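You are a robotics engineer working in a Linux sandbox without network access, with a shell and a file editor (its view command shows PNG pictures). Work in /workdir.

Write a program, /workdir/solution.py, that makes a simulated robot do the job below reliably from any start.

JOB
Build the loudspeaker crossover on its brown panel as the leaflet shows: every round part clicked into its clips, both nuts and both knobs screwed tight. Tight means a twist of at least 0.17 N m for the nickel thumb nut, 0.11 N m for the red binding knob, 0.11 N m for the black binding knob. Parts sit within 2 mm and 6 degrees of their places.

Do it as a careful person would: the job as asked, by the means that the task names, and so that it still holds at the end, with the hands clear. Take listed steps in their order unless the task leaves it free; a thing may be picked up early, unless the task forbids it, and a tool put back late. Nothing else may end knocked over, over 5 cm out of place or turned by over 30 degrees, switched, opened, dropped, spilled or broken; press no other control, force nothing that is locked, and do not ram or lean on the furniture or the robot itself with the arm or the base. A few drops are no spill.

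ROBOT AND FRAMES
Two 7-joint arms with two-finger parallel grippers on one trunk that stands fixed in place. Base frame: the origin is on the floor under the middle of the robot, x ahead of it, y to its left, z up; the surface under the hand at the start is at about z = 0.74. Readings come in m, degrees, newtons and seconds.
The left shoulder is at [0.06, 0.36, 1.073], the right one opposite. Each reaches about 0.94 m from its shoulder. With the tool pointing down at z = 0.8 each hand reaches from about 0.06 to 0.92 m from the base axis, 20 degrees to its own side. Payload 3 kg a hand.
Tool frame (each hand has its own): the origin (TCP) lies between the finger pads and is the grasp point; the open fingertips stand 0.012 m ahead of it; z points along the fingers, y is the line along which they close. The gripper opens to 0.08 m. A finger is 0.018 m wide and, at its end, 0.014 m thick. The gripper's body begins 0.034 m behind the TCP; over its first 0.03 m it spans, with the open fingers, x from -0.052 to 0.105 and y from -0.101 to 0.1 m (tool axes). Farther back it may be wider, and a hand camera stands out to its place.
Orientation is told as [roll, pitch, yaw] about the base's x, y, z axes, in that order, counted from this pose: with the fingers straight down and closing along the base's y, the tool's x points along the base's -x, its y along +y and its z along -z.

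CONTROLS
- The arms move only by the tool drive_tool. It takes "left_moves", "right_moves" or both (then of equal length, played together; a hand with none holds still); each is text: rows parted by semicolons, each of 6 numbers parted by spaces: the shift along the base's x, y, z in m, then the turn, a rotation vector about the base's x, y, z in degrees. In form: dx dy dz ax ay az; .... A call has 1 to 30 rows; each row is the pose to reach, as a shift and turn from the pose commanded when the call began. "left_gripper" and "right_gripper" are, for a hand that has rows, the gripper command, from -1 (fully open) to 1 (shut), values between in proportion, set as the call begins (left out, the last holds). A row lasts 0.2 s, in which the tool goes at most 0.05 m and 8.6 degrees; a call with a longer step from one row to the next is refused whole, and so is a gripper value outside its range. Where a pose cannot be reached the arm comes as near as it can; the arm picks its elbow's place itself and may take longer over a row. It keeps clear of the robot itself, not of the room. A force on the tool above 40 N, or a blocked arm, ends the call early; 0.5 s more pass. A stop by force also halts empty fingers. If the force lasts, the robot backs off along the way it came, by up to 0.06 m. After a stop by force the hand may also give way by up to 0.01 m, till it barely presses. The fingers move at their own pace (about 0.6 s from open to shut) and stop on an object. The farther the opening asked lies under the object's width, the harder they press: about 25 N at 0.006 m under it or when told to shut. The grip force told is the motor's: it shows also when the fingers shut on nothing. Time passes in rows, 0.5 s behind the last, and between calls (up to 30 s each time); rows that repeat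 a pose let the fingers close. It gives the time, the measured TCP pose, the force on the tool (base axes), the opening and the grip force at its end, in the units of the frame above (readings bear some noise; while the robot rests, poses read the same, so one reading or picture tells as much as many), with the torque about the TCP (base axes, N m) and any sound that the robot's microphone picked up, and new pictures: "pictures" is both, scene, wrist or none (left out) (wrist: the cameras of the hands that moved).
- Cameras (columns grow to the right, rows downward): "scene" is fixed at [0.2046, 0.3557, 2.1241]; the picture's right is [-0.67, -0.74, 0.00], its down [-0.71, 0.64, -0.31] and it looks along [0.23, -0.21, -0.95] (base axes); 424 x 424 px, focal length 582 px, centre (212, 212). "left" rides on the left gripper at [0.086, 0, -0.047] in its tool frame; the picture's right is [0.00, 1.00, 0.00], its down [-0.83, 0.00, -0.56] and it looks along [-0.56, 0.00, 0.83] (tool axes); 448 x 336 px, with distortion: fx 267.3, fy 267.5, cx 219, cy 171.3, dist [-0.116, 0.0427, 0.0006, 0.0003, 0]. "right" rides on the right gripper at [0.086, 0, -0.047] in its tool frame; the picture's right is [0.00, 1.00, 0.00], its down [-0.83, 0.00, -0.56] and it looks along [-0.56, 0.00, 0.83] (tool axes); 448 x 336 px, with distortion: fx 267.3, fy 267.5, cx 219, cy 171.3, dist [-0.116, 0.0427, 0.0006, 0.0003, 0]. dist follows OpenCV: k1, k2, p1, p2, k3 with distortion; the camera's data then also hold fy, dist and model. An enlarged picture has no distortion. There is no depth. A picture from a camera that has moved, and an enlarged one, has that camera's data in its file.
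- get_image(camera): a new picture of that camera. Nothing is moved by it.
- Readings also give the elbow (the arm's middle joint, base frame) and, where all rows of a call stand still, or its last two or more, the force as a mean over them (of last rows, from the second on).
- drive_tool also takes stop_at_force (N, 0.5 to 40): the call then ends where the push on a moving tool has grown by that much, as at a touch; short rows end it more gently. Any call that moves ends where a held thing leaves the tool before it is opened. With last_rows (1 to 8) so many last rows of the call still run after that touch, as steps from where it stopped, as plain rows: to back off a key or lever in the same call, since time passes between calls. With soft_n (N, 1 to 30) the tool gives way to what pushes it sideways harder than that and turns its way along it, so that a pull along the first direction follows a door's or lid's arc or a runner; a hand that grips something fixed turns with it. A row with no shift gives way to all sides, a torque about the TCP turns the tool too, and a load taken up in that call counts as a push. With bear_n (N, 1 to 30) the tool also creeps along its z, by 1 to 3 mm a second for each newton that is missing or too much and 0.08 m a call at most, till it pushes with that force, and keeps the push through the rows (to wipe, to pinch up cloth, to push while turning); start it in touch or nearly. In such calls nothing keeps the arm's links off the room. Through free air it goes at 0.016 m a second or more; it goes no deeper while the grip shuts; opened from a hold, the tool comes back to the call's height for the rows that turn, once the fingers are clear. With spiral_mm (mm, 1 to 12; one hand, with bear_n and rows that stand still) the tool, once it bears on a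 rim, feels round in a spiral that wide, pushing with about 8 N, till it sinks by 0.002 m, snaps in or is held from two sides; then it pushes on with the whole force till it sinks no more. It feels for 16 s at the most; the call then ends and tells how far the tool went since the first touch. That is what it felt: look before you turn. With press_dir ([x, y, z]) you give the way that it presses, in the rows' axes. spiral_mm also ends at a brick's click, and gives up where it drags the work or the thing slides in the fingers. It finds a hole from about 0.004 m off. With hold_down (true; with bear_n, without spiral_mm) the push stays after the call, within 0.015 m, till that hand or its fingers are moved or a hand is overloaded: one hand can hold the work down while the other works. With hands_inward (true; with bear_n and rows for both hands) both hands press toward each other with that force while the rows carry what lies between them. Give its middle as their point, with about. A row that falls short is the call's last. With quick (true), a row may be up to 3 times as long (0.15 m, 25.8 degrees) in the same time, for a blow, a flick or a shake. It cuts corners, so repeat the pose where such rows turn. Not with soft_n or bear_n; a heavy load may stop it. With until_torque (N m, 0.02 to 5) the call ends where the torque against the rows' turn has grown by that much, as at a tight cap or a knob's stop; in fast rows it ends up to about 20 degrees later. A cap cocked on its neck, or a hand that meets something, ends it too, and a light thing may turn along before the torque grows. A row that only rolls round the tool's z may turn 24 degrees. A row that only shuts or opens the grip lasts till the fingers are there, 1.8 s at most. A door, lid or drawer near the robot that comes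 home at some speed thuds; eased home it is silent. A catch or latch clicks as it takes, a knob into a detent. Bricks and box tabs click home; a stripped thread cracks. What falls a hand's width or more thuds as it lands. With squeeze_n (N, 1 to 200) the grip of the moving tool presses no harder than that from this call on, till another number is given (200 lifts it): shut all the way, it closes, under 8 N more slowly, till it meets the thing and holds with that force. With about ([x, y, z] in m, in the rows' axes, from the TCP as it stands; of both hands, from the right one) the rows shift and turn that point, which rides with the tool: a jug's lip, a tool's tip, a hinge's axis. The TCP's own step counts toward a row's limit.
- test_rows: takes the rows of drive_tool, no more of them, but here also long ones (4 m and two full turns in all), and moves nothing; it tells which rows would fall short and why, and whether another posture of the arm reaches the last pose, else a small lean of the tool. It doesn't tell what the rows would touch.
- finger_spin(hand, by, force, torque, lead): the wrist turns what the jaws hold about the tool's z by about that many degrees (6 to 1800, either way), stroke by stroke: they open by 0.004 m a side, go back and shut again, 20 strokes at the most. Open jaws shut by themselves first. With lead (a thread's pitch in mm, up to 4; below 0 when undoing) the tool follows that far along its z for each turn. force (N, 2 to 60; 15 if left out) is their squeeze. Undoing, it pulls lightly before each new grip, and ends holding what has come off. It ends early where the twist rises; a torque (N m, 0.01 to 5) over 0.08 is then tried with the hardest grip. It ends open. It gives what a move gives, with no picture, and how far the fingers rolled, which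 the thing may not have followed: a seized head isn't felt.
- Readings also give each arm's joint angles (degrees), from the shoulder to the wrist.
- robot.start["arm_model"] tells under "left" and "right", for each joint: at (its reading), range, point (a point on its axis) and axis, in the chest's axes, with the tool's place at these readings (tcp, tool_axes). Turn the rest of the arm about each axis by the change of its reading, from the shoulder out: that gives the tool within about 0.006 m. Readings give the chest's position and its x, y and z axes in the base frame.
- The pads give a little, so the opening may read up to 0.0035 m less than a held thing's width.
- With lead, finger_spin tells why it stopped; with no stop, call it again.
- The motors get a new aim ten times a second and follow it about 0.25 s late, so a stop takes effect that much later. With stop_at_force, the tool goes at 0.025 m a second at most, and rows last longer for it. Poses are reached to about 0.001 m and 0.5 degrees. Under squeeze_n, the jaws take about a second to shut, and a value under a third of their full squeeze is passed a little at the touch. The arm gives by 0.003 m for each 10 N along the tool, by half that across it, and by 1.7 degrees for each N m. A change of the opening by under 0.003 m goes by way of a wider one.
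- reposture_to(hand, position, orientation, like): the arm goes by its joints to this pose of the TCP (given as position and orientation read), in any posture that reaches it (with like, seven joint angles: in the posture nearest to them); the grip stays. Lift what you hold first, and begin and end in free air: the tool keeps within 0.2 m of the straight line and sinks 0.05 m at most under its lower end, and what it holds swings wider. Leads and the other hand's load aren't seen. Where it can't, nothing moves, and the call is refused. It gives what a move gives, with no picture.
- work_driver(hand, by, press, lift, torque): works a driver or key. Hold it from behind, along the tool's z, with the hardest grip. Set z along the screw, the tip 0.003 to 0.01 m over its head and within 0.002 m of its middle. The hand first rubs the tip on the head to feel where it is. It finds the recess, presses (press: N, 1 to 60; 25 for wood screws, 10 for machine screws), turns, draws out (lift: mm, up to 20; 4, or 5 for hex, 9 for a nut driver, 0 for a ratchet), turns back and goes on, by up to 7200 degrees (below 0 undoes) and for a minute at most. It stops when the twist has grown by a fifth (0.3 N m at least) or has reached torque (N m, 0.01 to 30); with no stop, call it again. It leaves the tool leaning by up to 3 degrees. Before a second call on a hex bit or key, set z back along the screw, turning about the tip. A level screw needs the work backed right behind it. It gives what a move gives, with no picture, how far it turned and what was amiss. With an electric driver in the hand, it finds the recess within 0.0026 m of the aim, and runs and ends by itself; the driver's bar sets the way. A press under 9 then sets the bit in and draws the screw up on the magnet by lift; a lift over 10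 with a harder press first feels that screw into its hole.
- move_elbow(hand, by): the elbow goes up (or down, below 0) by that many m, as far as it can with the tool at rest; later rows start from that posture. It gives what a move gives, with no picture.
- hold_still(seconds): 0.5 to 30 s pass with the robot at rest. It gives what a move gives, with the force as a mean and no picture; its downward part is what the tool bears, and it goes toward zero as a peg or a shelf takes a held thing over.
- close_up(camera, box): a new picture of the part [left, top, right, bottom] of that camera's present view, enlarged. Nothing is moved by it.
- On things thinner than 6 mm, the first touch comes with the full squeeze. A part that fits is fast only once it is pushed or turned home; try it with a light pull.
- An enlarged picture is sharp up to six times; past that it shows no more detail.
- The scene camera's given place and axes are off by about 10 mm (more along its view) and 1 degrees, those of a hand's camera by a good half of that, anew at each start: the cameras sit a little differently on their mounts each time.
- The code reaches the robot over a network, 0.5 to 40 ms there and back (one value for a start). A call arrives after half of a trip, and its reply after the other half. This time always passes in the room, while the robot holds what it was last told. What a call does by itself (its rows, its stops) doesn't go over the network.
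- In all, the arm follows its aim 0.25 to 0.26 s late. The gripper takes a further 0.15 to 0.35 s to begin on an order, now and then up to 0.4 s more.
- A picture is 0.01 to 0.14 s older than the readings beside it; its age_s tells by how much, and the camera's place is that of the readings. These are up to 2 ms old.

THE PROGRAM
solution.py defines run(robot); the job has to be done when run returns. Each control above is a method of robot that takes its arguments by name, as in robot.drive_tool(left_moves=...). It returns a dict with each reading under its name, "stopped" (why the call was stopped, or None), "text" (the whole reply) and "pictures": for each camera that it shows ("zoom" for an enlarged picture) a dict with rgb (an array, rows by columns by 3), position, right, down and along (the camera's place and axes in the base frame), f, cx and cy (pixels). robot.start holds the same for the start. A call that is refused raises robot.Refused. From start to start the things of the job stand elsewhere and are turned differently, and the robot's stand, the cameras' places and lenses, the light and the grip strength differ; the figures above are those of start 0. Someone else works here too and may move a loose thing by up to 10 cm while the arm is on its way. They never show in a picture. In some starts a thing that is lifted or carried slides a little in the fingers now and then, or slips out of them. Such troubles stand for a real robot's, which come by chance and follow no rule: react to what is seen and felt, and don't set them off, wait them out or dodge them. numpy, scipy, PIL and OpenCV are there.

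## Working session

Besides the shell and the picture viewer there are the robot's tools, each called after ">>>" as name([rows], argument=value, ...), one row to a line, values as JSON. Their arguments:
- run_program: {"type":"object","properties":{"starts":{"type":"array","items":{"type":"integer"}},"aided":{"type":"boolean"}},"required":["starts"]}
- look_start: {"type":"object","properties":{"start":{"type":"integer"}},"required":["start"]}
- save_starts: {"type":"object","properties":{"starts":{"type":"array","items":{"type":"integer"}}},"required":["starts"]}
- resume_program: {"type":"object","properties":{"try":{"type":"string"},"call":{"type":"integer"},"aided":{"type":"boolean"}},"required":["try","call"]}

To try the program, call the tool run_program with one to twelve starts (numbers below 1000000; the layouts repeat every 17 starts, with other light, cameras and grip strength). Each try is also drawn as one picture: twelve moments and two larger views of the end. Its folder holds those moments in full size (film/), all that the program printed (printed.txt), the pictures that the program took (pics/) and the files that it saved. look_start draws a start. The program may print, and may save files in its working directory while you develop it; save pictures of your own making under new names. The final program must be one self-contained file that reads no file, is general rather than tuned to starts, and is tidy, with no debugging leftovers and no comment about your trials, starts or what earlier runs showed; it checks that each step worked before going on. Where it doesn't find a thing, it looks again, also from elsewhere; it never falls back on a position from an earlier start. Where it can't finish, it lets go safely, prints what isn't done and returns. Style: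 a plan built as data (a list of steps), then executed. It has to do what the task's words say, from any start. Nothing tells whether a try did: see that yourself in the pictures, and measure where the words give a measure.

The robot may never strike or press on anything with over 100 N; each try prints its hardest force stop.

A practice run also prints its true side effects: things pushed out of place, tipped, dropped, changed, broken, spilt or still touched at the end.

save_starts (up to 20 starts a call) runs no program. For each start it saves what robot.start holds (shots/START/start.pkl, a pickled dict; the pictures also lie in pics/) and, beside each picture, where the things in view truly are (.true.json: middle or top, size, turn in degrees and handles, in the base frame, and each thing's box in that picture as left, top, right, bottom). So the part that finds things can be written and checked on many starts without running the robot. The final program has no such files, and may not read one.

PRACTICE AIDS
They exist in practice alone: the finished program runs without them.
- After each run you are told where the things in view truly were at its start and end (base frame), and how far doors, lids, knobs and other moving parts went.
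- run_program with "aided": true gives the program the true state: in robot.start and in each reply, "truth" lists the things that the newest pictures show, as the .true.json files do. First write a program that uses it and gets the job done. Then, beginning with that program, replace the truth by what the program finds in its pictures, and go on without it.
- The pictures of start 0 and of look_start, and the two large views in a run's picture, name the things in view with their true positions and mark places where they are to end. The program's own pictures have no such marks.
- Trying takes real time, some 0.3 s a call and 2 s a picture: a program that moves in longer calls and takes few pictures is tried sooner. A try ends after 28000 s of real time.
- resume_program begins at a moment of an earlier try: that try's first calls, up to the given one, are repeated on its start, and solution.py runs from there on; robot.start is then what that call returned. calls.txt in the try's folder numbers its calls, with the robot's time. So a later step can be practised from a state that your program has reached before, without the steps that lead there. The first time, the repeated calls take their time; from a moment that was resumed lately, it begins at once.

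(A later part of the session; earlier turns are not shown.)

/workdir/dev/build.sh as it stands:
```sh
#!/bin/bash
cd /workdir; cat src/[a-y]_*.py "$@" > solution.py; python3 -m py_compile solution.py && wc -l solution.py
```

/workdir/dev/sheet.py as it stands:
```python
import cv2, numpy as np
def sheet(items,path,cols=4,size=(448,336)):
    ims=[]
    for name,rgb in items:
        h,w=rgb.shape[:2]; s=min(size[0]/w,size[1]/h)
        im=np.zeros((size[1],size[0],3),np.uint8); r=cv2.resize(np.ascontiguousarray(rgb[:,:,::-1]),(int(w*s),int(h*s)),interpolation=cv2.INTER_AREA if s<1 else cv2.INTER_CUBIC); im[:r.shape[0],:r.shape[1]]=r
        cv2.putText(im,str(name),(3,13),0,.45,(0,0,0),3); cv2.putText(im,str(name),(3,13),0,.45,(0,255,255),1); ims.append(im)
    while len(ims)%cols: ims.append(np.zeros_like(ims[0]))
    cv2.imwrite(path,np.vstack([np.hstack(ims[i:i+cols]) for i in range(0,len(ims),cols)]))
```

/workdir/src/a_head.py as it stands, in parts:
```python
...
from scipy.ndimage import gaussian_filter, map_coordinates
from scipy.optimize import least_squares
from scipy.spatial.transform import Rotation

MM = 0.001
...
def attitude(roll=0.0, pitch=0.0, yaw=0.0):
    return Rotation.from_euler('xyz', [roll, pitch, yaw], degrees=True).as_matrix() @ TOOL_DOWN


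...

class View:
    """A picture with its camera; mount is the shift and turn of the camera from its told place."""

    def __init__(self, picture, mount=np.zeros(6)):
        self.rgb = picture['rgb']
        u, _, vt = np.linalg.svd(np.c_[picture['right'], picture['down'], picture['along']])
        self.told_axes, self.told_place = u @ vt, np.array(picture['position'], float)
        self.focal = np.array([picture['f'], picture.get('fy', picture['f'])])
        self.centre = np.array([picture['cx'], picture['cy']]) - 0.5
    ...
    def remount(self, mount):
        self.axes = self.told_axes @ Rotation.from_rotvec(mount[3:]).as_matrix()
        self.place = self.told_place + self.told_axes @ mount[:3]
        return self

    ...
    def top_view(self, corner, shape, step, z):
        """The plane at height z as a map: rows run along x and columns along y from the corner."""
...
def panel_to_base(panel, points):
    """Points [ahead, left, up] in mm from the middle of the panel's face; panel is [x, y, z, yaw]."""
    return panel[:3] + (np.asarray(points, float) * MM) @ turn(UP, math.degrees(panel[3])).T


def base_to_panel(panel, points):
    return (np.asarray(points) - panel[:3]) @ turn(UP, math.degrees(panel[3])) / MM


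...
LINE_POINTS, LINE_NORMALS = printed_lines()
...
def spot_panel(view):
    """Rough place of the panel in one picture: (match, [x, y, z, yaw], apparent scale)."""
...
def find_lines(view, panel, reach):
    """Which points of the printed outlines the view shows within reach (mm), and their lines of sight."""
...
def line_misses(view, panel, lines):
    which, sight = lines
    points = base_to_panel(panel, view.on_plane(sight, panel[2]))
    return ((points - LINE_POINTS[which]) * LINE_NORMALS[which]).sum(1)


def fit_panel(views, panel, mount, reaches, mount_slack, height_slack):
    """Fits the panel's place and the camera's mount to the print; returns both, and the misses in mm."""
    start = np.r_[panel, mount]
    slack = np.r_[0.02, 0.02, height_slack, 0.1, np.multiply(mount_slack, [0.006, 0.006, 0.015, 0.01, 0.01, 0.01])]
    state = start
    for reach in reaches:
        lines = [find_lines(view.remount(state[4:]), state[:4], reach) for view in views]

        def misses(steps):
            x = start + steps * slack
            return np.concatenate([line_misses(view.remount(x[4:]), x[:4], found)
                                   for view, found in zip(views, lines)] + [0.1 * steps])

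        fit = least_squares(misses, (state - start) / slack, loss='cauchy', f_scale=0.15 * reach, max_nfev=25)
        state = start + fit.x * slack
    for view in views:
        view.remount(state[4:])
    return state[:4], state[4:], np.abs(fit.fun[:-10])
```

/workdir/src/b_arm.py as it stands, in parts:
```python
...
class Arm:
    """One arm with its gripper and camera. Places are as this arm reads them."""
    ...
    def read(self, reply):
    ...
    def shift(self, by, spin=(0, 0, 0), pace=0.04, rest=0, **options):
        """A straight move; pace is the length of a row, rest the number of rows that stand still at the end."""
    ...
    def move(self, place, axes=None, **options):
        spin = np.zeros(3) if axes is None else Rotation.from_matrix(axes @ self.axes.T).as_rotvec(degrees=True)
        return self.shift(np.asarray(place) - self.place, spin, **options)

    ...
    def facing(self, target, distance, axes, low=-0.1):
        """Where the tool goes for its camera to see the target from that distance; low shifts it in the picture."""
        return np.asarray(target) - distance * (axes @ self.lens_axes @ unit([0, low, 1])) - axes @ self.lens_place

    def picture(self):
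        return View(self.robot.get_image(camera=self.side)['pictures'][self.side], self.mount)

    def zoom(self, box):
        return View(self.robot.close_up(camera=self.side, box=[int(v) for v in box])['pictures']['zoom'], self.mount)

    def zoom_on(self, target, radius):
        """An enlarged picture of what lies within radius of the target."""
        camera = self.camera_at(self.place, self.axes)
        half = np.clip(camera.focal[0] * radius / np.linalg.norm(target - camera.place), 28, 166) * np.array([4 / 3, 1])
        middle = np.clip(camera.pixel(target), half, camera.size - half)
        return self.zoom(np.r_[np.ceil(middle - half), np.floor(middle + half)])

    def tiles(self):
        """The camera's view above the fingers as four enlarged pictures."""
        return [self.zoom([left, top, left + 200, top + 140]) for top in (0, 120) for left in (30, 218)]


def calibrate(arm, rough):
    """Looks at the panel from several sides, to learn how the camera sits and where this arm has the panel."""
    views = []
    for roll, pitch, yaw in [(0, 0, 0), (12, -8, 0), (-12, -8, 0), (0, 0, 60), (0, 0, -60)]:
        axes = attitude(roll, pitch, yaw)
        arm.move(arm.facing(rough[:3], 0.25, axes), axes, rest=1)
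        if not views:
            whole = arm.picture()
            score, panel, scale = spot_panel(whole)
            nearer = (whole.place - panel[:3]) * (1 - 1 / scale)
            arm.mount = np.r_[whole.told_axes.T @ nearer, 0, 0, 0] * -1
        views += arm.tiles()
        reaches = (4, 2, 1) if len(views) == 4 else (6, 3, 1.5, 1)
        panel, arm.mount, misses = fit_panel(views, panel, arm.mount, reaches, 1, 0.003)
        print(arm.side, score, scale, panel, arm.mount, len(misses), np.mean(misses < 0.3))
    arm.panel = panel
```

View /workdir/v/a.png

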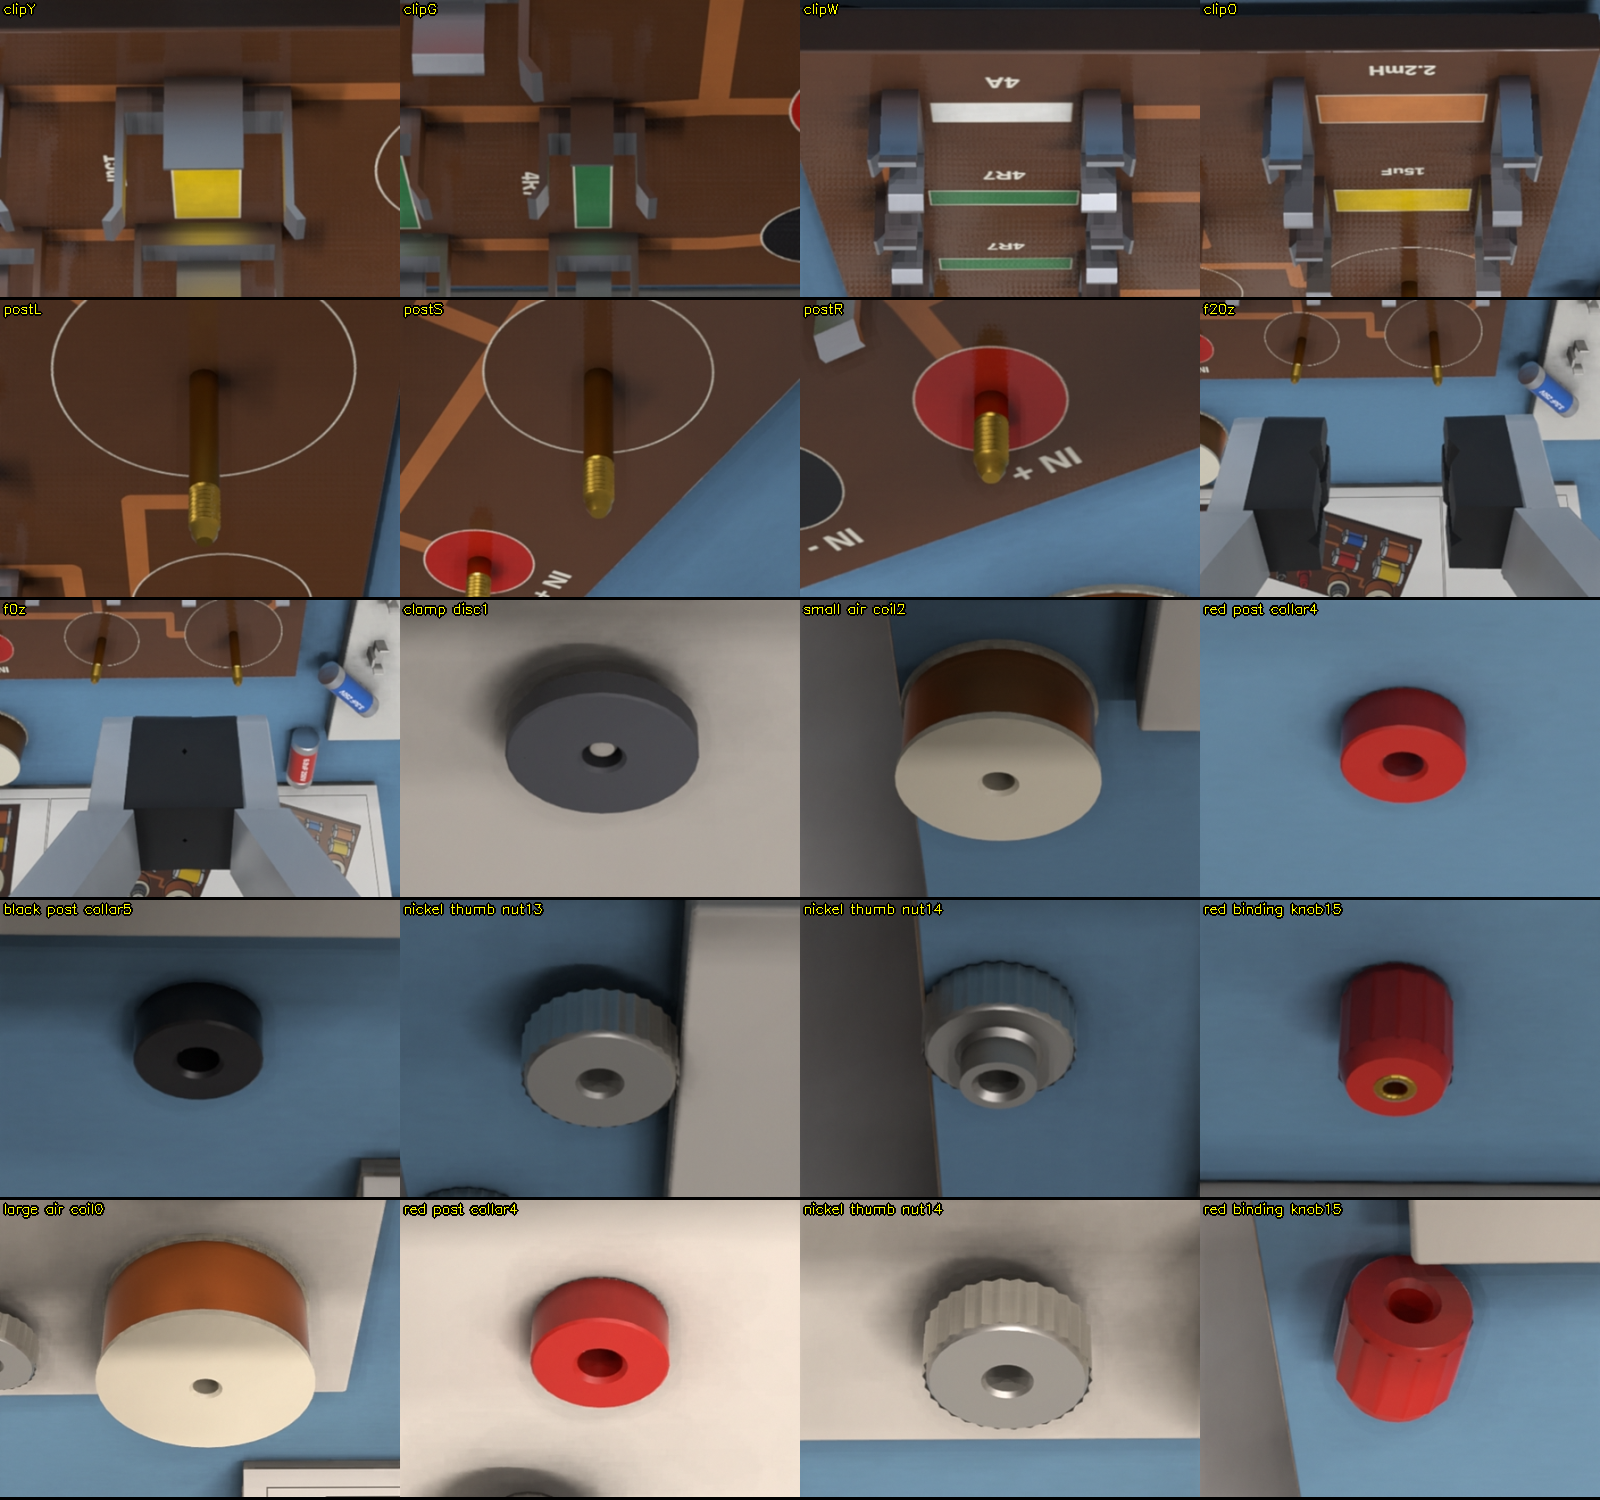

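```bash
cd /workdir; python3 - <<'EOF'
import re
s=open('src/b_arm.py').read()
i=s.index('def calibrate')
s=s[:i]+'''def calibrate(arm, rough):
    """Looks at the panel from several sides, to learn how the camera sits and where this arm has the panel."""
    views = []
    for aside, distance, lean in [(0, 0.25, (0, 0, 0)), (75, 0.19, (0, 0, 0)), (-75, 0.19, (0, 0, 0)),
                                  (0, 0.23, (14, -12, 0)), (0, 0.23, (-14, -12, 0)),
                                  (0, 0.23, (0, 0, 70)), (0, 0.23, (0, 0, -70))]:
        axes = attitude(*lean)
        arm.move(arm.facing(rough[:3] + [0, aside * MM, 0], distance, axes), axes, rest=1)
        if not views:
            whole = arm.picture()
            score, panel, scale = spot_panel(whole)
            nearer = (whole.place - panel[:3]) * (1 - 1 / scale)
            arm.mount = np.r_[whole.told_axes.T @ nearer, 0, 0, 0] * -1
        views += arm.tiles()
        reaches = (4, 2, 1) if len(views) == 4 else (6, 3, 1.5, 1)
        panel, arm.mount, misses = fit_panel(views, panel, arm.mount, reaches, 1, 0.003)
    print(arm.side, score, scale, panel, arm.mount, len(misses), np.mean(misses < 0.3))
    arm.panel = panel
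'''
open('src/b_arm.py','w').write(s)
EOF
cat > dev/x2.py <<'EOF'

import pickle
np.set_printoptions(suppress=True,linewidth=200,precision=4)
OUT={}
def st(a,tag=''):
    r=a.reply
    extra=[l for l in r['text'].split('\n') if not l.startswith(('left_','right_','chest','time_s'))]
    print(tag,'t',r['time_s'],base_to_panel(a.panel,a.place).round(1),r[a.side+'_orientation'],'f',a.force,'tq',a.torque,'w',a.width,r[a.side+'_finger_force'],r['stopped'],extra)
def settle(a,p,ax=None,tol=.0004,n=5):
    for i in range(n):
        a.move(p,ax if i<2 else None)
        if np.linalg.norm((a.place-p)[:2])<tol: break
def pick(a,c,yaw,z,opening):
    ax=attitude(0,0,yaw)
    a.move([c[0],c[1],.85],ax,opening=opening); settle(a,np.array([c[0],c[1],z+.025]),ax)
    a.move([c[0],c[1],z],stop_at_force=8); st(a,'down')
    a.shift([0,0,0],opening=0,rest=5); st(a,'grip')
    a.shift([0,0,.09]); st(a,'lift')
def run(robot):
    L,R=Arm(robot,'left'),Arm(robot,'right')
    truth=robot.start['truth']
    def T(n,k=0): return [t for t in truth if n in t['name']][k]
    R.move([0.45,-0.35,1.05],attitude())
    rough=np.array([.61,.14,.754,0])
    calibrate(L,rough)
    off=L.panel[:3]-rough[:3]
    for name,(a,b),d in (('fuse',(-64,-86),.014),('iron',(-62,86),.024)):
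        t=T(name); c=np.array(t['centre'])+off
        z=c[2]-d/2+.0135
        pick(L,c,(t['yaw']+90)%180-90,z,d+.02)
        ax=attitude(0,0,-90); p=panel_to_base(L.panel,[a,b,70]); L.move(p+[0,0,.03],ax); p=panel_to_base(L.panel,[a,b,50]); settle(L,p,ax); st(L,'over')
        OUT[name+'1']=L.picture(); OUT[name+'2']=L.zoom([110,170,330,335])
        L.shift([0,0,-.04],stop_at_force=3,pace=.002); st(L,'touch')
        for i in range(14):
            L.shift([0,0,-.0015],rest=1); st(L,'push')
            if L.force[2]>30: break
        OUT[name+'3']=L.zoom([110,170,330,335])
        L.shift([0,0,.005]); st(L,'ease')
        L.shift([0,0,0],opening=d+.007,rest=4); st(L,'open')
        L.shift([0,0,.06]); OUT[name+'4']=L.picture()
        L.shift([0,0,.03])
    L.move([.45,.5,1.05],attitude())
    calibrate(R,rough); off=R.panel[:3]-rough[:3]
    for name,h,grip in (('red post',.008,.0135),('red bind',.018,.019)):
        t=T(name); c=np.array(t['centre'])+off
        pick(R,c,0,c[2]-h/2+grip,.04)
        p=panel_to_base(R.panel,[56,-60,90]); R.move(p); p=panel_to_base(R.panel,[56,-60,30+grip*1000]); settle(R,p,attitude()); st(R,'over')
        OUT[name+'1']=R.picture(); OUT[name+'2']=R.zoom([140,215,300,335])
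        R.shift([0,0,-.03],stop_at_force=3,pace=.002); st(R,'touch')
        R.shift([0,0,-.001],rest=1); st(R,'push')
        if 'bind' in name:
            for i in range(5):
                R.read(robot.finger_spin(hand='right',by=720,force=15,torque=.14,lead=.8)); st(R,'spin')
                OUT[name+'s%d'%i]=R.zoom([140,215,300,335])
                if R.reply['stopped']: break
        R.shift([0,0,0],opening=.032,rest=4); st(R,'open')
        R.shift([0,0,.06]); OUT[name+'4']=R.zoom_on(panel_to_base(R.panel,[56,-60,10]),.03)
        R.shift([0,0,.03])
    pickle.dump({k:v.__dict__ for k,v in OUT.items()},open('views.pkl','wb'))
EOF
dev/build.sh dev/x2.py
```

```text
378 solution.py
```

>>> run_program(starts=[3], aided=true)

```text
start 3: the program ran to its end; ended at 175 s after 186 calls; force stops 0; side effects: none; picture: runs/005_start3/film.png
truly, at the start (base frame, m): large air coil middle [0.766, 0.025, 0.753], turned -54.0 degrees; clamp disc middle [0.657, -0.063, 0.762], turned -90.0 degrees; small air coil middle [0.777, 0.113, 0.75], turned -155.0 degrees; clamp disc middle [0.657, -0.151, 0.762], turned -90.0 degrees; red post collar middle [0.422, 0.008, 0.744], turned 136.0 degrees; black post collar middle [0.766, 0.195, 0.744], turned 122.0 degrees; green power resistor middle [0.482, 0.198, 0.747], turned -59.0 degrees; blue film capacitor middle [0.601, 0.516, 0.748], turned -24.0 degrees; white speaker fuse middle [0.488, 0.38, 0.747], turned 18.0 degrees; yellow film capacitor middle [0.743, 0.502, 0.753], turned -106.0 degrees; red tweeter capacitor middle [0.813, 0.461, 0.75], turned 122.0 degrees; green power resistor middle [0.54, 0.429, 0.759], turned -145.0 degrees; iron-cored coil middle [0.745, 0.317,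 0.764], turned -48.0 degrees; nickel thumb nut middle [0.546, -0.087, 0.759], turned 171.0 degrees; nickel thumb nut middle [0.795, -0.126, 0.747], turned 147.0 degrees; red binding knob middle [0.529, -0.218, 0.749], turned -125.0 degrees
truly, at the end (base frame, m): large air coil middle [0.766, 0.025, 0.753], turned -54.0 degrees; clamp disc middle [0.657, -0.063, 0.762], turned -90.0 degrees; small air coil middle [0.777, 0.113, 0.75], turned -155.0 degrees; clamp disc middle [0.657, -0.151, 0.762], turned -90.0 degrees; red post collar middle [0.422, 0.008, 0.744], turned 136.0 degrees; black post collar middle [0.766, 0.195, 0.744], turned 122.0 degrees; green power resistor middle [0.482, 0.198, 0.747], turned -59.0 degrees; blue film capacitor middle [0.601, 0.516, 0.748], turned -24.0 degrees; white speaker fuse middle [0.488, 0.38, 0.747], turned 18.0 degrees; yellow film capacitor middle [0.743, 0.502, 0.753], turned -106.0 degrees; red tweeter capacitor middle [0.813, 0.461, 0.75], turned 122.0 degrees; green power resistor middle [0.54, 0.429, 0.759], turned -145.0 degrees; iron-cored coil middle [0.745, 0.317, 0.764], turned -48.0 degrees; nickel thumb nut middle [0.795, -0.126, 0.747], turned 147.0 degrees; red binding knob middle [0.529, -0.218, 0.749], turned -125.0 degrees; black binding knob middle [0.453, 0.076, 0.749], turned -167.0 degrees
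0.4] f [ 0.9  0.3 -0.1] tq [-0.01  0.01 -0.01] w 0.0 31.0 None ["right joints allow a turn about the tool's z of: [120.0, -290.0]"]
lift t 140.9 [-186.  -132.2   89.9] [0.2, -0.1, -0.5] f [0.  0.5 0.8] tq [0.   0.02 0.02] w 0.0 31.6 None ["right joints allow a turn about the tool's z of: [80.0, -290.0]"]
over t 143.8 [ 55.7 -60.   44.1] [0.2, -0.1, 0.2] f [-0.1 -0.1  0.1] tq [-0.02  0.03  0.01] w 0.0 31.7 None ["right joints allow a turn about the tool's z of: [90.0, -260.0]"]
touch t 147.4 [ 55.9 -61.7  12.9] [0.1, -0.1, 0.2] f [0.6 0.1 0. ] tq [-0.02  0.03  0.  ] w 0.0 30.6 None ["right joints allow a turn about the tool's z of: [90.0, -260.0]"]
push t 148.3 [ 56.1 -61.6  11.9] [0.1, -0.1, 0.2] f [ 0.3 -0.3  0.5] tq [ 0.02 -0.04  0.01] w 0.0 30.4 None ["right joints allow a turn about the tool's z of: [90.0, -260.0]"]
open t 150.2 [ 56.  -61.6  11.9] [0.1, -0.1, 0.2] f [-0.3  0.2 -0.4] tq [ 0.01 -0.02  0.  ] w 0.0319 0.1 None ["right joints allow a turn about the tool's z of: [90.0, -260.0]"]
down t 157.4 [ -79.6 -358.6    4.4] [-0.2, 0.0, 0.3] f [0.  0.4 0.7] tq [-0.02 -0.01  0.  ] w 0.0402 0.0 None ["right joints allow a turn about the tool's z of: [140.0, -270.0]"]
grip t 159.5 [ -79.5 -358.6    4.4] [-0.2, 0.0, -0.2] f [0.  0.2 0.4] tq [ 0.    0.01 -0.01] w 0.0002 30.9 None ["right joints allow a turn about the tool's z of: [140.0, -270.0]"]
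lift t 160.6 [ -79.3 -360.8   93.1] [-0.1, -0.1, -0.3] f [ 0.9 -0.3 -0.6] tq [-0.03  0.06 -0.03] w 0.0002 30.9 None ["right joints allow a turn about the tool's z of: [110.0, -230.0]"]
over t 164.6 [ 55.8 -60.1  48.7] [-0.1, 0.0, -0.2] f [ 0.1  0.7 -1. ] tq [-0.02  0.02  0.03] w 0.0002 31.3 None ["right joints allow a turn about the tool's z of: [90.0, -260.0]"]
touch t 168.2 [ 55.  -61.2  19.6] [0.0, 0.0, -0.2] f [ 0.2 -1.1 -0.3] tq [ 0.   -0.01 -0.01] w 0.0002 30.8 None ["right joints allow a turn about the tool's z of: [90.0, -260.0]"]
push t 169.1 [ 54.9 -60.8  18.5] [0.0, 0.0, -0.2] f [-0.5 -0.6  1.2] tq [-0.01 -0.03 -0.01] w 0.0002 31.2 None ["right joints allow a turn about the tool's z of: [90.0, -260.0]"]
spin t 171.1 [ 54.9 -60.8  18.6] [0.0, 0.0, -0.2] f [-0.2  0.3 -0.3] tq [-0.01  0.01  0.  ] w 0.0002 31.1 the jaws are shut, and hold nothing ['fingers rolled: 0.0', 'strokes: 0', 'stopped: the jaws are shut, and hold nothing']
open t 173.0 [ 54.9 -60.8  18.6] [0.0, 0.0, -0.2] f [ 0.1  0.8 -0.4] tq [-0.03 -0.01  0.02] w 0.0319 0.0 None ["right joints allow a turn about the tool's z of: [90.0, -260.0]"]
```

```bash
cd /workdir; d=$(ls -d runs/* | tail -1); head -52 $d/printed.txt | cut -c1-200; cat > dev/show.py <<'EOF'
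import sys,pickle,glob; sys.path.insert(0,'/workdir/dev')
from sheet import *
d=sys.argv[1] if len(sys.argv)>1 and sys.argv[1]!='-' else sorted(glob.glob('/workdir/runs/*'))[-1]
A=pickle.load(open(d+'/views.pkl','rb'))
sheet([(k,v['rgb']) for k,v in A.items() if len(sys.argv)<3 or any(s in k for s in sys.argv[2:])],'/workdir/v/a.png',4,(360,270))
EOF
python3 dev/show.py
```

```text
left 0.8193519115447998 1.0 [0.515  0.1587 0.9029 0.0012] [ 0.0153  0.0024 -0.1741 -0.009  -0.006   0.0085] 959 0.9749739311783108
down t 31.0 [-121.9  240.    -0.8] [-0.1, 0.1, 17.9] f [0.2 0.6 0.1] tq [ 0.01 -0.02  0.02] w 0.0337 0.0 None ["left joints allow a turn about the tool's z of: [260.0, -150.0]"]
grip t 33.1 [-121.8  240.    -0.8] [-0.1, 0.1, 18.0] f [-0.4  0.2 -0.7] tq [ 0.01 -0.02  0.  ] w 0.0001 31.3 None ["left joints allow a turn about the tool's z of: [260.0, -150.0]"]
lift t 34.2 [-121.3  240.6   88. ] [-0.1, 0.0, 17.9] f [ 0.1 -0.8  0. ] tq [-0.01 -0.02 -0.02] w 0.0001 31.0 None ["left joints allow a turn about the tool's z of: [270.0, -150.0]"]
over t 41.3 [-63.7 -85.5  50. ] [0.0, 0.0, -90.0] f [0.  1.1 0.5] tq [ 0.03 -0.01  0.02] w 0.0001 30.8 None ["left joints allow a turn about the tool's z of: [150.0, -170.0]"]
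touch t 45.9 [-64.6 -85.7   9.5] [0.0, 0.0, -90.0] f [ 0.5  0.5 -0.2] tq [ 0.   -0.01  0.03] w 0.0001 31.1 None ["left joints allow a turn about the tool's z of: [160.0, -170.0]"]
push t 46.8 [-64.6 -85.7   8.1] [0.0, 0.0, -90.0] f [ 0.3 -0.1 -0.1] tq [0.   0.02 0.  ] w 0.0001 30.7 None ["left joints allow a turn about the tool's z of: [160.0, -170.0]"]
push t 47.7 [-64.5 -85.8   7.1] [0.0, 0.0, -90.0] f [ 0.3  0.9 -0.3] tq [ 0.01 -0.03  0.  ] w 0.0001 31.3 None ["left joints allow a turn about the tool's z of: [160.0, -170.0]"]
push t 48.6 [-64.5 -85.7   5.5] [0.0, 0.0, -90.0] f [-0.2  0.9 -0.1] tq [-0.01  0.01  0.03] w 0.0001 31.1 None ["left joints allow a turn about the tool's z of: [160.0, -170.0]"]
push t 49.5 [-64.4 -85.8   4.8] [0.0, 0.0, -90.0] f [-0.6  0.3 -1.1] tq [ 0.01 -0.06 -0.01] w 0.0001 31.2 None ["left joints allow a turn about the tool's z of: [160.0, -170.0]"]
push t 50.5 [-64.5 -86.1   3.2] [0.0, 0.0, -90.0] f [ 1.1  0.5 -0.2] tq [ 0.   -0.02 -0.02] w 0.0001 31.5 None ["left joints allow a turn about the tool's z of: [160.0, -170.0]"]
push t 51.4 [-64.4 -85.8   1.1] [0.0, 0.0, -90.0] f [ 0.6 -0.4  0.9] tq [ 0.02 -0.01  0.02] w 0.0001 31.0 None ["left joints allow a turn about the tool's z of: [160.0, -170.0]"]
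push t 52.3 [-63.5 -85.6  -0.8] [0.0, 0.0, -90.0] f [-0.3  0.   0.1] tq [0.03 0.   0.01] w 0.0001 31.0 None ["left joints allow a turn about the tool's z of: [160.0, -170.0]"]
push t 53.2 [-63.4 -85.9  -2.2] [0.0, 0.0, -90.0] f [-1.   0.2  0. ] tq [0.03 0.03 0.  ] w 0.0001 30.7 None ["left joints allow a turn about the tool's z of: [160.0, -170.0]"]
push t 54.1 [-63.6 -85.9  -3.8] [0.0, 0.0, -90.0] f [0.1 0.1 1.2] tq [ 0.01  0.01 -0.01] w 0.0001 30.8 None ["left joints allow a turn about the tool's z of: [160.0, -170.0]"]
push t 55.0 [-63.6 -85.9  -4.8] [0.0, 0.0, -90.0] f [ 0.1  0.1 -0.2] tq [ 0.01  0.01 -0.02] w 0.0001 30.9 None ["left joints allow a turn about the tool's z of: [160.0, -170.0]"]
push t 56.0 [-63.5 -85.9  -6.7] [0.0, 0.0, -90.0] f [-0.2 -0.7 -0.2] tq [0.   0.02 0.  ] w 0.0001 31.1 None ["left joints allow a turn about the tool's z of: [160.0, -170.0]"]
push t 56.9 [-63.6 -85.3  -9.2] [0.0, 0.0, -90.0] f [-0.3  0.3  0.6] tq [-0.01 -0.04  0.01] w 0.0001 30.8 None ["left joints allow a turn about the tool's z of: [160.0, -170.0]"]
push t 57.8 [-64.7 -85.6 -10.2] [0.0, 0.0, -90.0] f [ 0.5  0.2 -0.6] tq [ 0.03  0.   -0.02] w 0.0001 31.4 None ["left joints allow a turn about the tool's z of: [160.0, -170.0]"]
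push t 58.7 [-64.8 -85.6 -11.3] [0.0, 0.0, -90.0] f [ 0.2  0.  -0.5] tq [ 0.    0.01 -0.02] w 0.0001 31.2 None ["left joints allow a turn about the tool's z of: [160.0, -170.0]"]
ease t 59.5 [-64.1 -85.5  -6.6] [0.0, 0.0, -90.0] f [ 0.8 -0.2 -0.1] tq [ 0.01  0.04 -0.03] w 0.0001 31.0 None ["left joints allow a turn about the tool's z of: [160.0, -170.0]"]
open t 61.4 [-64.2 -85.5  -6.5] [0.0, 0.0, -89.5] f [-0.1 -0.1  0.5] tq [-0.01  0.    0.01] w 0.021 0.1 None ["left joints allow a turn about the tool's z of: [160.0, -170.0]"]
down t 70.8 [135.5 176.8  12.4] [-0.1, -0.2, -47.9] f [-0.1  0.3 -0.2] tq [0.   0.02 0.01] w 0.044 0.1 None ["left joints allow a turn about the tool's z of: [170.0, -200.0]"]
grip t 73.1 [135.5 176.7  12. ] [-0.2, -0.2, -47.9] f [0.6 0.3 0.2] tq [-0.02  0.   -0.02] w 0.0001 30.7 None ["left joints allow a turn about the tool's z of: [170.0, -200.0]"]
lift t 74.3 [135.1 178.9 100.9] [-0.1, -0.2, -47.9] f [ 0.7  0.1 -0.3] tq [-0.01  0.02 -0.01] w 0.0001 31.1 None ["left joints allow a turn about the tool's z of: [160.0, -170.0]"]
over t 81.3 [-62.8  86.2  50.4] [0.1, -0.2, -90.3] f [ 0.3 -0.2 -0.8] tq [0. 0. 0.] w 0.0001 31.0 None ["left joints allow a turn about the tool's z of: [140.0, -200.0]"]
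touch t 85.8 [-63.3  85.9  10.4] [0.1, -0.2, -90.3] f [ 0.5  0.  -0.7] tq [ 0.    0.02 -0.02] w 0.0001 31.0 None ["left joints allow a turn about the tool's z of: [130.0, -200.0]"]
push t 86.8 [-63.3  86.7   9. ] [0.1, -0.2, -90.3] f [ 0.4 -0.4  0. ] tq [ 0.03 -0.04 -0.01] w 0.0001 31.0 None ["left joints allow a turn about the tool's z of: [130.0, -200.0]"]
push t 87.7 [-63.1  86.5   7.2] [0.1, -0.2, -90.3] f [0.2 0.  0.5] tq [-0.01  0.04  0.  ] w 0.0001 31.1 None ["left joints allow a turn about the tool's z of: [130.0, -200.0]"]
push t 88.6 [-63.1  86.6   5.8] [0.1, -0.2, -90.3] f [-0.5  0.3  0.3] tq [-0.02  0.   -0.01] w 0.0001 30.4 None ["left joints allow a turn about the tool's z of: [130.0, -200.0]"]
push t 89.5 [-63.8  86.7   4.3] [0.1, -0.2, -90.3] f [-0.4 -0.2 -0.6] tq [ 0.01  0.02 -0.03] w 0.0001 31.0 None ["left joints allow a turn about the tool's z of: [130.0, -200.0]"]
push t 90.4 [-63.3  86.6   2.9] [0.1, -0.2, -90.3] f [-0.3 -0.6  0.5] tq [0. 0. 0.] w 0.0001 31.3 None ["left joints allow a turn about the tool's z of: [130.0, -200.0]"]
push t 91.3 [-63.7  86.7   0.7] [0.1, -0.2, -90.3] f [ 0.5  1.  -0.2] tq [ 0.    0.02 -0.01] w 0.0001 31.1 None ["left joints allow a turn about the tool's z of: [130.0, -190.0]"]
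push t 92.3 [-63.7  86.5  -0.7] [0.1, -0.2, -90.3] f [ 0.1  0.2 -1.2] tq [0.   0.   0.01] w 0.0001 31.2 None ["left joints allow a turn about the tool's z of: [130.0, -190.0]"]
push t 93.2 [-63.5  86.9  -1.7] [0.1, -0.2, -90.3] f [0.3 0.5 1.2] tq [0.03 0.01 0.  ] w 0.0001 31.1 None ["left joints allow a turn about the tool's z of: [130.0, -190.0]"]
push t 94.1 [-63.3  86.1  -3.1] [0.1, -0.2, -90.3] f [-0.3  0.6 -0.3] tq [-0.01 -0.05  0.  ] w 0.0001 30.9 None ["left joints allow a turn about the tool's z of: [130.0, -190.0]"]
push t 95.0 [-63.6  86.1  -5.3] [0.1, -0.2, -90.3] f [ 0.4  0.1 -0.9] tq [ 0.   -0.01  0.  ] w 0.0001 30.7 None ["left joints allow a turn about the tool's z of: [130.0, -190.0]"]
push t 95.9 [-63.5  86.4  -6.3] [0.1, -0.2, -90.3] f [-0.4  1.1  1. ] tq [ 0.02 -0.01 -0.03] w 0.0001 30.9 None ["left joints allow a turn about the tool's z of: [130.0, -190.0]"]
push t 96.8 [-63.3  86.2  -7.7] [0.1, -0.2, -90.3] f [ 1.1 -0.4  0. ] tq [-0.04  0.05  0.02] w 0.0001 31.5 None ["left joints allow a turn about the tool's z of: [130.0, -190.0]"]
push t 97.8 [-63.5  86.3  -9.3] [0.1, -0.2, -90.3] f [-1.   0.   0.3] tq [0.01 0.   0.01] w 0.0001 30.8 None ["left joints allow a turn about the tool's z of: [130.0, -190.0]"]
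push t 98.7 [-63.5  86.4 -10.7] [0.1, -0.2, -90.3] f [ 0.   0.2 -0.8] tq [ 0.01 -0.01  0.01] w 0.0001 30.7 None ["left joints allow a turn about the tool's z of: [130.0, -190.0]"]
ease t 99.4 [-63.3  86.2  -5.3] [0.1, -0.2, -90.3] f [-0.1  0.  -0.3] tq [ 0.    0.05 -0.03] w 0.0001 30.9 None ["left joints allow a turn about the tool's z of: [130.0, -190.0]"]
open t 101.3 [-63.4  86.2  -5.3] [0.1, -0.2, -90.3] f [-0.4  0.1  0.4] tq [-0.02  0.01  0.  ] w 0.0309 0.1 None ["left joints allow a turn about the tool's z of: [130.0, -190.0]"]
right 0.8848230838775635 0.9400000000000001 [ 0.6471  0.1403  0.803  -0.0032] [-0.0029  0.0576 -0.0361  0.002  -0.0051 -0.0084] 1075 0.9255813953488372
down t 137.6 [-187.4 -132.3   -0.6] [0.2, -0.1, -0.4] f [ 0.3 -0.2  0.2] tq [-0.01  0.   -0.01] w 0.0399 0.1 None ["right joints allow a turn about the tool's z of: [120.0, -290.0]"]
grip t 139.8 [-186.2 -132.1   -0.5] [0.2, -0.1, -0.4] f [ 0.9  0.3 -0.1] tq [-0.01  0.01 -0.01] w 0.0 31.0 None ["right joints allow a turn about the tool's z of: [120.0, -290.0]"]
lift t 140.9 [-186.  -132.2   89.9] [0.2, -0.1, -0.5] f [0.  0.5 0.8] tq [0.   0.02 0.02] w 0.0 31.6 None ["right joints allow a turn about the tool's z of: [80.0, -290.0]"]
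over t 143.8 [ 55.7 -60.   44.1] [0.2, -0.1, 0.2] f [-0.1 -0.1  0.1] tq [-0.02  0.03  0.01] w 0.0 31.7 None ["right joints allow a turn about the tool's z of: [90.0, -260.0]"]
touch t 147.4 [ 55.9 -61.7  12.9] [0.1, -0.1, 0.2] f [0.6 0.1 0. ] tq [-0.02  0.03  0.  ] w 0.0 30.6 None ["right joints allow a turn about the tool's z of: [90.0, -260.0]"]
push t 148.3 [ 56.1 -61.6  11.9] [0.1, -0.1, 0.2] f [ 0.3 -0.3  0.5] tq [ 0.02 -0.04  0.01] w 0.0 30.4 None ["right joints allow a turn about the tool's z of: [90.0, -260.0]"]
open t 150.2 [ 56.  -61.6  11.9] [0.1, -0.1, 0.2] f [-0.3  0.2 -0.4] tq [ 0.01 -0.02  0.  ] w 0.0319 0.1 None ["right joints allow a turn about the tool's z of: [90.0, -260.0]"]
down t 157.4 [ -79.6 -358.6    4.4] [-0.2, 0.0, 0.3] f [0.  0.4 0.7] tq [-0.02 -0.01  0.  ] w 0.0402 0.0 None ["right joints allow a turn about the tool's z of: [140.0, -270.0]"]
```

```bash
cd /workdir; python3 - <<'EOF'
s=open('src/a_head.py').read()
i=s.index('def fit_panel')
s=s[:i]+'''def line_shift(views, panel, reach):
    """The shift of the panel, up to reach (mm), that best lays its outlines on those in the views."""
    step, half = 0.5 * MM, 200 + 2 * reach
    ridges = np.zeros((2 * half + 1, 2 * (half + 100) + 1), np.float32)
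    corner = panel[:2] - np.array([half, half + 100]) * step
    if abs(math.sin(panel[3])) > 0.1:
        ridges = np.zeros((2 * half + 241,) * 2, np.float32)
        corner = panel[:2] - (half + 120) * step
    for view in views:
        image, seen = view.top_view(corner, ridges.shape, step, panel[2])
        thin = cv2.morphologyEx(image.min(2), cv2.MORPH_TOPHAT, np.ones((4, 4), np.uint8))
        ridges = np.maximum(ridges, np.minimum(thin, 30) * seen)
    ridges = cv2.GaussianBlur(ridges, (0, 0), 1.5) - cv2.GaussianBlur(ridges, (0, 0), 6)
    at = np.rint((panel_to_base(panel, LINE_POINTS)[:, :2] - corner) / step).astype(int)
    score = sum(ridges[a - 2 * reach:a + 2 * reach + 1, b - 2 * reach:b + 2 * reach + 1] for a, b in at)
    return np.r_[(np.array(np.unravel_index(score.argmax(), score.shape)) - 2 * reach) * step, 0, 0]


def fit_lines(views, lines, prior, slack, state, spread):
    """Fits [panel, mount] to outlines that were found; returns it with the misses in mm."""
    def misses(x):
        return np.concatenate([line_misses(view.remount(x[4:]), x[:4], found) for view, found in zip(views, lines)])

    state = robust_fit(misses, state, prior, slack, spread)
    return state, np.abs(misses(state))


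def lock_on_panel(views, panel, mount, reach):
    """Finds the print in views from one place; returns the outlines found, and the panel's place as they show it."""
    prior = np.r_[panel + line_shift(views, panel, reach), mount]
    slack = np.r_[0.01, 0.01, 0.005, 0.02, 1e-7 * np.ones(3), 0.01, 0.01, 1e-7]
    state = prior
    for width in (3, 1.5, 1):
        lines = [find_lines(view.remount(state[4:]), state[:4], width) for view in views]
        state, misses = fit_lines(views, lines, prior, slack, state, 0.2 * width)
    for view in views:
        view.remount(mount)
    return lines, int((misses < 0.3).sum())
'''
s=s.replace('''class View:''','''def robust_fit(misses, state, prior, slack, spread, rounds=8):
    """Least squares that heeds little the misses far over spread, and stays within about slack of the prior."""
    for _ in range(rounds):
        now = misses(state)
        slopes = np.stack([(misses(state + 0.01 * nudge) - now) * 100 for nudge in np.diag(slack)], -1)
        weight = 1 / (spread ** 2 + now ** 2)
        step = np.linalg.solve(slopes.T @ (slopes * weight[:, None]) + np.eye(len(state)),
                               -slopes.T @ (weight * now) - (state - prior) / slack)
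        state = state + step * slack
        if np.abs(step).max() < 1e-3:
            break
    return state


class View:''').replace('from scipy.optimize import least_squares\n','')
open('src/a_head.py','w').write(s)
s=open('src/b_arm.py').read()
i=s.index('def calibrate')
s=s[:i]+'''def calibrate(arm, rough):
    """Looks at the panel from several sides, to learn how the camera sits and where this arm has the panel."""
    slack = np.array([0.01, 0.01, 0.003, 0.02, 0.005, 0.005, 0.012, 0.01, 0.01, 0.01])
    views, lines = [], []
    for aside, distance, lean in [(0, 0.25, (0, 0, 0)), (75, 0.19, (0, 0, 0)), (0, 0.23, (14, -12, 0)),
                                  (0, 0.23, (0, 0, 70)), (0, 0.23, (0, 0, -70)), (0, 0.23, (-14, -12, 0)),
                                  (-75, 0.19, (0, 0, 0))]:
        axes = attitude(*lean)
        arm.move(arm.facing(rough[:3] + [0, aside * MM, 0], distance, axes), axes, rest=1)
        if not views:
            whole = arm.picture()
            score, panel, scale = spot_panel(whole)
            arm.mount = np.r_[whole.told_axes.T @ (panel[:3] - whole.place) * (1 - 1 / scale), 0, 0, 0]
            prior, state = np.r_[panel, np.zeros(6)], np.r_[panel, arm.mount]
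        tiles = arm.tiles()
        found, count = lock_on_panel(tiles, state[:4], arm.mount, 16)
        views, lines = views + tiles, lines + found
        for spread in (3, 0.7, 0.15):
            state, misses = fit_lines(views, lines, prior, slack, state, spread)
        arm.panel, arm.mount = state[:4], state[4:]
        print(arm.side, count, state * 1000, len(misses), np.mean(misses < 0.3))
    return views
'''
open('src/b_arm.py','w').write(s)
s=open('dev/x2.py').read()
s=s.replace("('left_','right_',","('left','right',").replace("'f',a.force,'tq',a.torque","'f',a.force,'tq',a.torque[2]")
open('dev/x2.py','w').write(s)
EOF
dev/build.sh dev/x2.py
```

```text
415 solution.py
```

>>> run_program(starts=[3], aided=true)

```text
start 3: the program ran to its end; ended at 445 s after 195 calls; force stops 0; side effects: none; picture: runs/006_start3/film.png
truly, at the start (base frame, m): large air coil middle [0.766, 0.025, 0.753], turned -54.0 degrees; clamp disc middle [0.657, -0.063, 0.762], turned -90.0 degrees; small air coil middle [0.777, 0.113, 0.75], turned -155.0 degrees; clamp disc middle [0.657, -0.151, 0.762], turned -90.0 degrees; red post collar middle [0.422, 0.008, 0.744], turned 136.0 degrees; black post collar middle [0.766, 0.195, 0.744], turned 122.0 degrees; green power resistor middle [0.482, 0.198, 0.747], turned -59.0 degrees; blue film capacitor middle [0.601, 0.516, 0.748], turned -24.0 degrees; white speaker fuse middle [0.488, 0.38, 0.747], turned 18.0 degrees; yellow film capacitor middle [0.743, 0.502, 0.753], turned -106.0 degrees; red tweeter capacitor middle [0.813, 0.461, 0.75], turned 122.0 degrees; green power resistor middle [0.54, 0.429, 0.759], turned -145.0 degrees; iron-cored coil middle [0.745, 0.317, 0.764],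 turned -48.0 degrees; nickel thumb nut middle [0.546, -0.087, 0.759], turned 171.0 degrees; nickel thumb nut middle [0.795, -0.126, 0.747], turned 147.0 degrees; red binding knob middle [0.529, -0.218, 0.749], turned -125.0 degrees
truly, at the end (base frame, m): large air coil middle [0.766, 0.025, 0.753], turned -54.0 degrees; clamp disc middle [0.657, -0.063, 0.762], turned -90.0 degrees; small air coil middle [0.777, 0.113, 0.75], turned -155.0 degrees; clamp disc middle [0.657, -0.151, 0.762], turned -90.0 degrees; red post collar middle [0.665, 0.077, 0.758], turned 132.0 degrees; black post collar middle [0.766, 0.195, 0.744], turned 122.0 degrees; green power resistor middle [0.482, 0.198, 0.747], turned -59.0 degrees; blue film capacitor middle [0.601, 0.516, 0.748], turned -24.0 degrees; white speaker fuse middle [0.544, 0.053, 0.766], turned -91.0 degrees; yellow film capacitor middle [0.743, 0.502, 0.753], turned -106.0 degrees; red tweeter capacitor middle [0.813, 0.461, 0.75], turned 122.0 degrees; green power resistor middle [0.54, 0.429, 0.759], turned -145.0 degrees; iron-cored coil middle [0.549, 0.225, 0.771], turned -90.0 degrees; nickel thumb nut middle [0.546, -0.087, 0.759], turned 172.0 degrees; nickel thumb nut middle [0.795, -0.126, 0.747], turned 147.0 degrees; red binding knob middle [0.665, 0.078, 0.771], turned -149.0 degrees
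force on the tool changed by as much as was asked; the commanded pose now lies on the row's line, as far along as the tool got ["stopped in row 12 (right hand): the force on the tool changed by as much as was asked; the commanded pose now lies on the row's line, as far along as the tool got"]
push t 137.8 [ 55.9 -60.   22.1] [-0.2, 0.1, -0.1] f [2.8 3.6 1. ] tq -0.01 w 0.0187 40.3 None []
open t 140.1 [ 55.9 -59.9  21.9] [-0.2, 0.1, -0.1] f [ 0.2 -0.2  1.1] tq 0.01 w 0.0323 0.0 None []
down t 149.6 [ -79.7 -358.2   10.4] [0.0, 0.0, 0.0] f [-0.4  0.   0.8] tq 0.02 w 0.0398 0.1 stopped in row 1 (right hand): the force on the tool changed by as much as was asked; the commanded pose now lies on the row's line, as far along as the tool got ["stopped in row 1 (right hand): the force on the tool changed by as much as was asked; the commanded pose now lies on the row's line, as far along as the tool got"]
grip t 151.7 [ -79.7 -358.2   10.4] [0.0, 0.0, 0.0] f [0.4 0.7 0.2] tq 0.01 w 0.0162 39.8 None []
lift t 152.8 [ -80.2 -360.7   98.8] [0.0, 0.1, 0.0] f [ 0.9 -0.5 -0.3] tq 0.01 w 0.0162 39.7 None []
over t 159.0 [ 56.  -60.1  49.6] [0.0, 0.0, -0.1] f [-0.9  0.7  0.6] tq 0.0 w 0.0162 39.9 None []
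touch t 160.9 [ 55.8 -61.1  39.1] [-0.1, 0.0, 0.0] f [ 1.3 -0.8 -2.9] tq 0.03 w 0.0161 40.3 stopped in row 7 (right hand): the force on the tool changed by as much as was asked; the commanded pose now lies on the row's line, as far along as the tool got ["stopped in row 7 (right hand): the force on the tool changed by as much as was asked; the commanded pose now lies on the row's line, as far along as the tool got"]
push t 161.8 [ 55.5 -61.1  40.1] [0.0, -0.1, -0.1] f [0.6 0.1 0.4] tq 0.0 w 0.0161 40.1 None []
spin t 212.4 [ 57.4 -61.3  37. ] [0.4, -0.2, -0.1] f [-0.7 -0.2  0.3] tq -0.01 w 0.0268 0.0 None ['fingers rolled: 720.0', 'strokes: 5']
spin t 262.9 [ 56.7 -61.4  35.5] [0.6, -0.8, -0.5] f [ 1.2  0.5 -0.9] tq -0.01 w 0.0268 0.0 None ['fingers rolled: 720.0', 'strokes: 5']
spin t 313.5 [ 57.2 -61.6  33. ] [0.2, -1.1, -0.8] f [-0.3 -0.4 -0.5] tq 0.02 w 0.0268 0.0 None ['fingers rolled: 720.0', 'strokes: 5']
spin t 374.4 [ 55.6 -61.7  32.7] [-0.7, -1.1, 30.6] f [ 0.2  0.7 -0.2] tq 0.0 w 0.0268 0.0 None ['fingers rolled: 569.0', 'strokes: 6']
spin t 441.3 [ 56.6 -62.3  32.9] [-1.4, 1.5, 145.8] f [0.  0.6 0.4] tq 0.0 w 0.0275 0.1 None ['fingers rolled: 485.0', 'strokes: 8']
open t 443.0 [ 56.6 -62.3  32.9] [-1.4, 1.5, 145.8] f [0.3 1.  0.8] tq 0.03 w 0.0312 0.0 None []
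```

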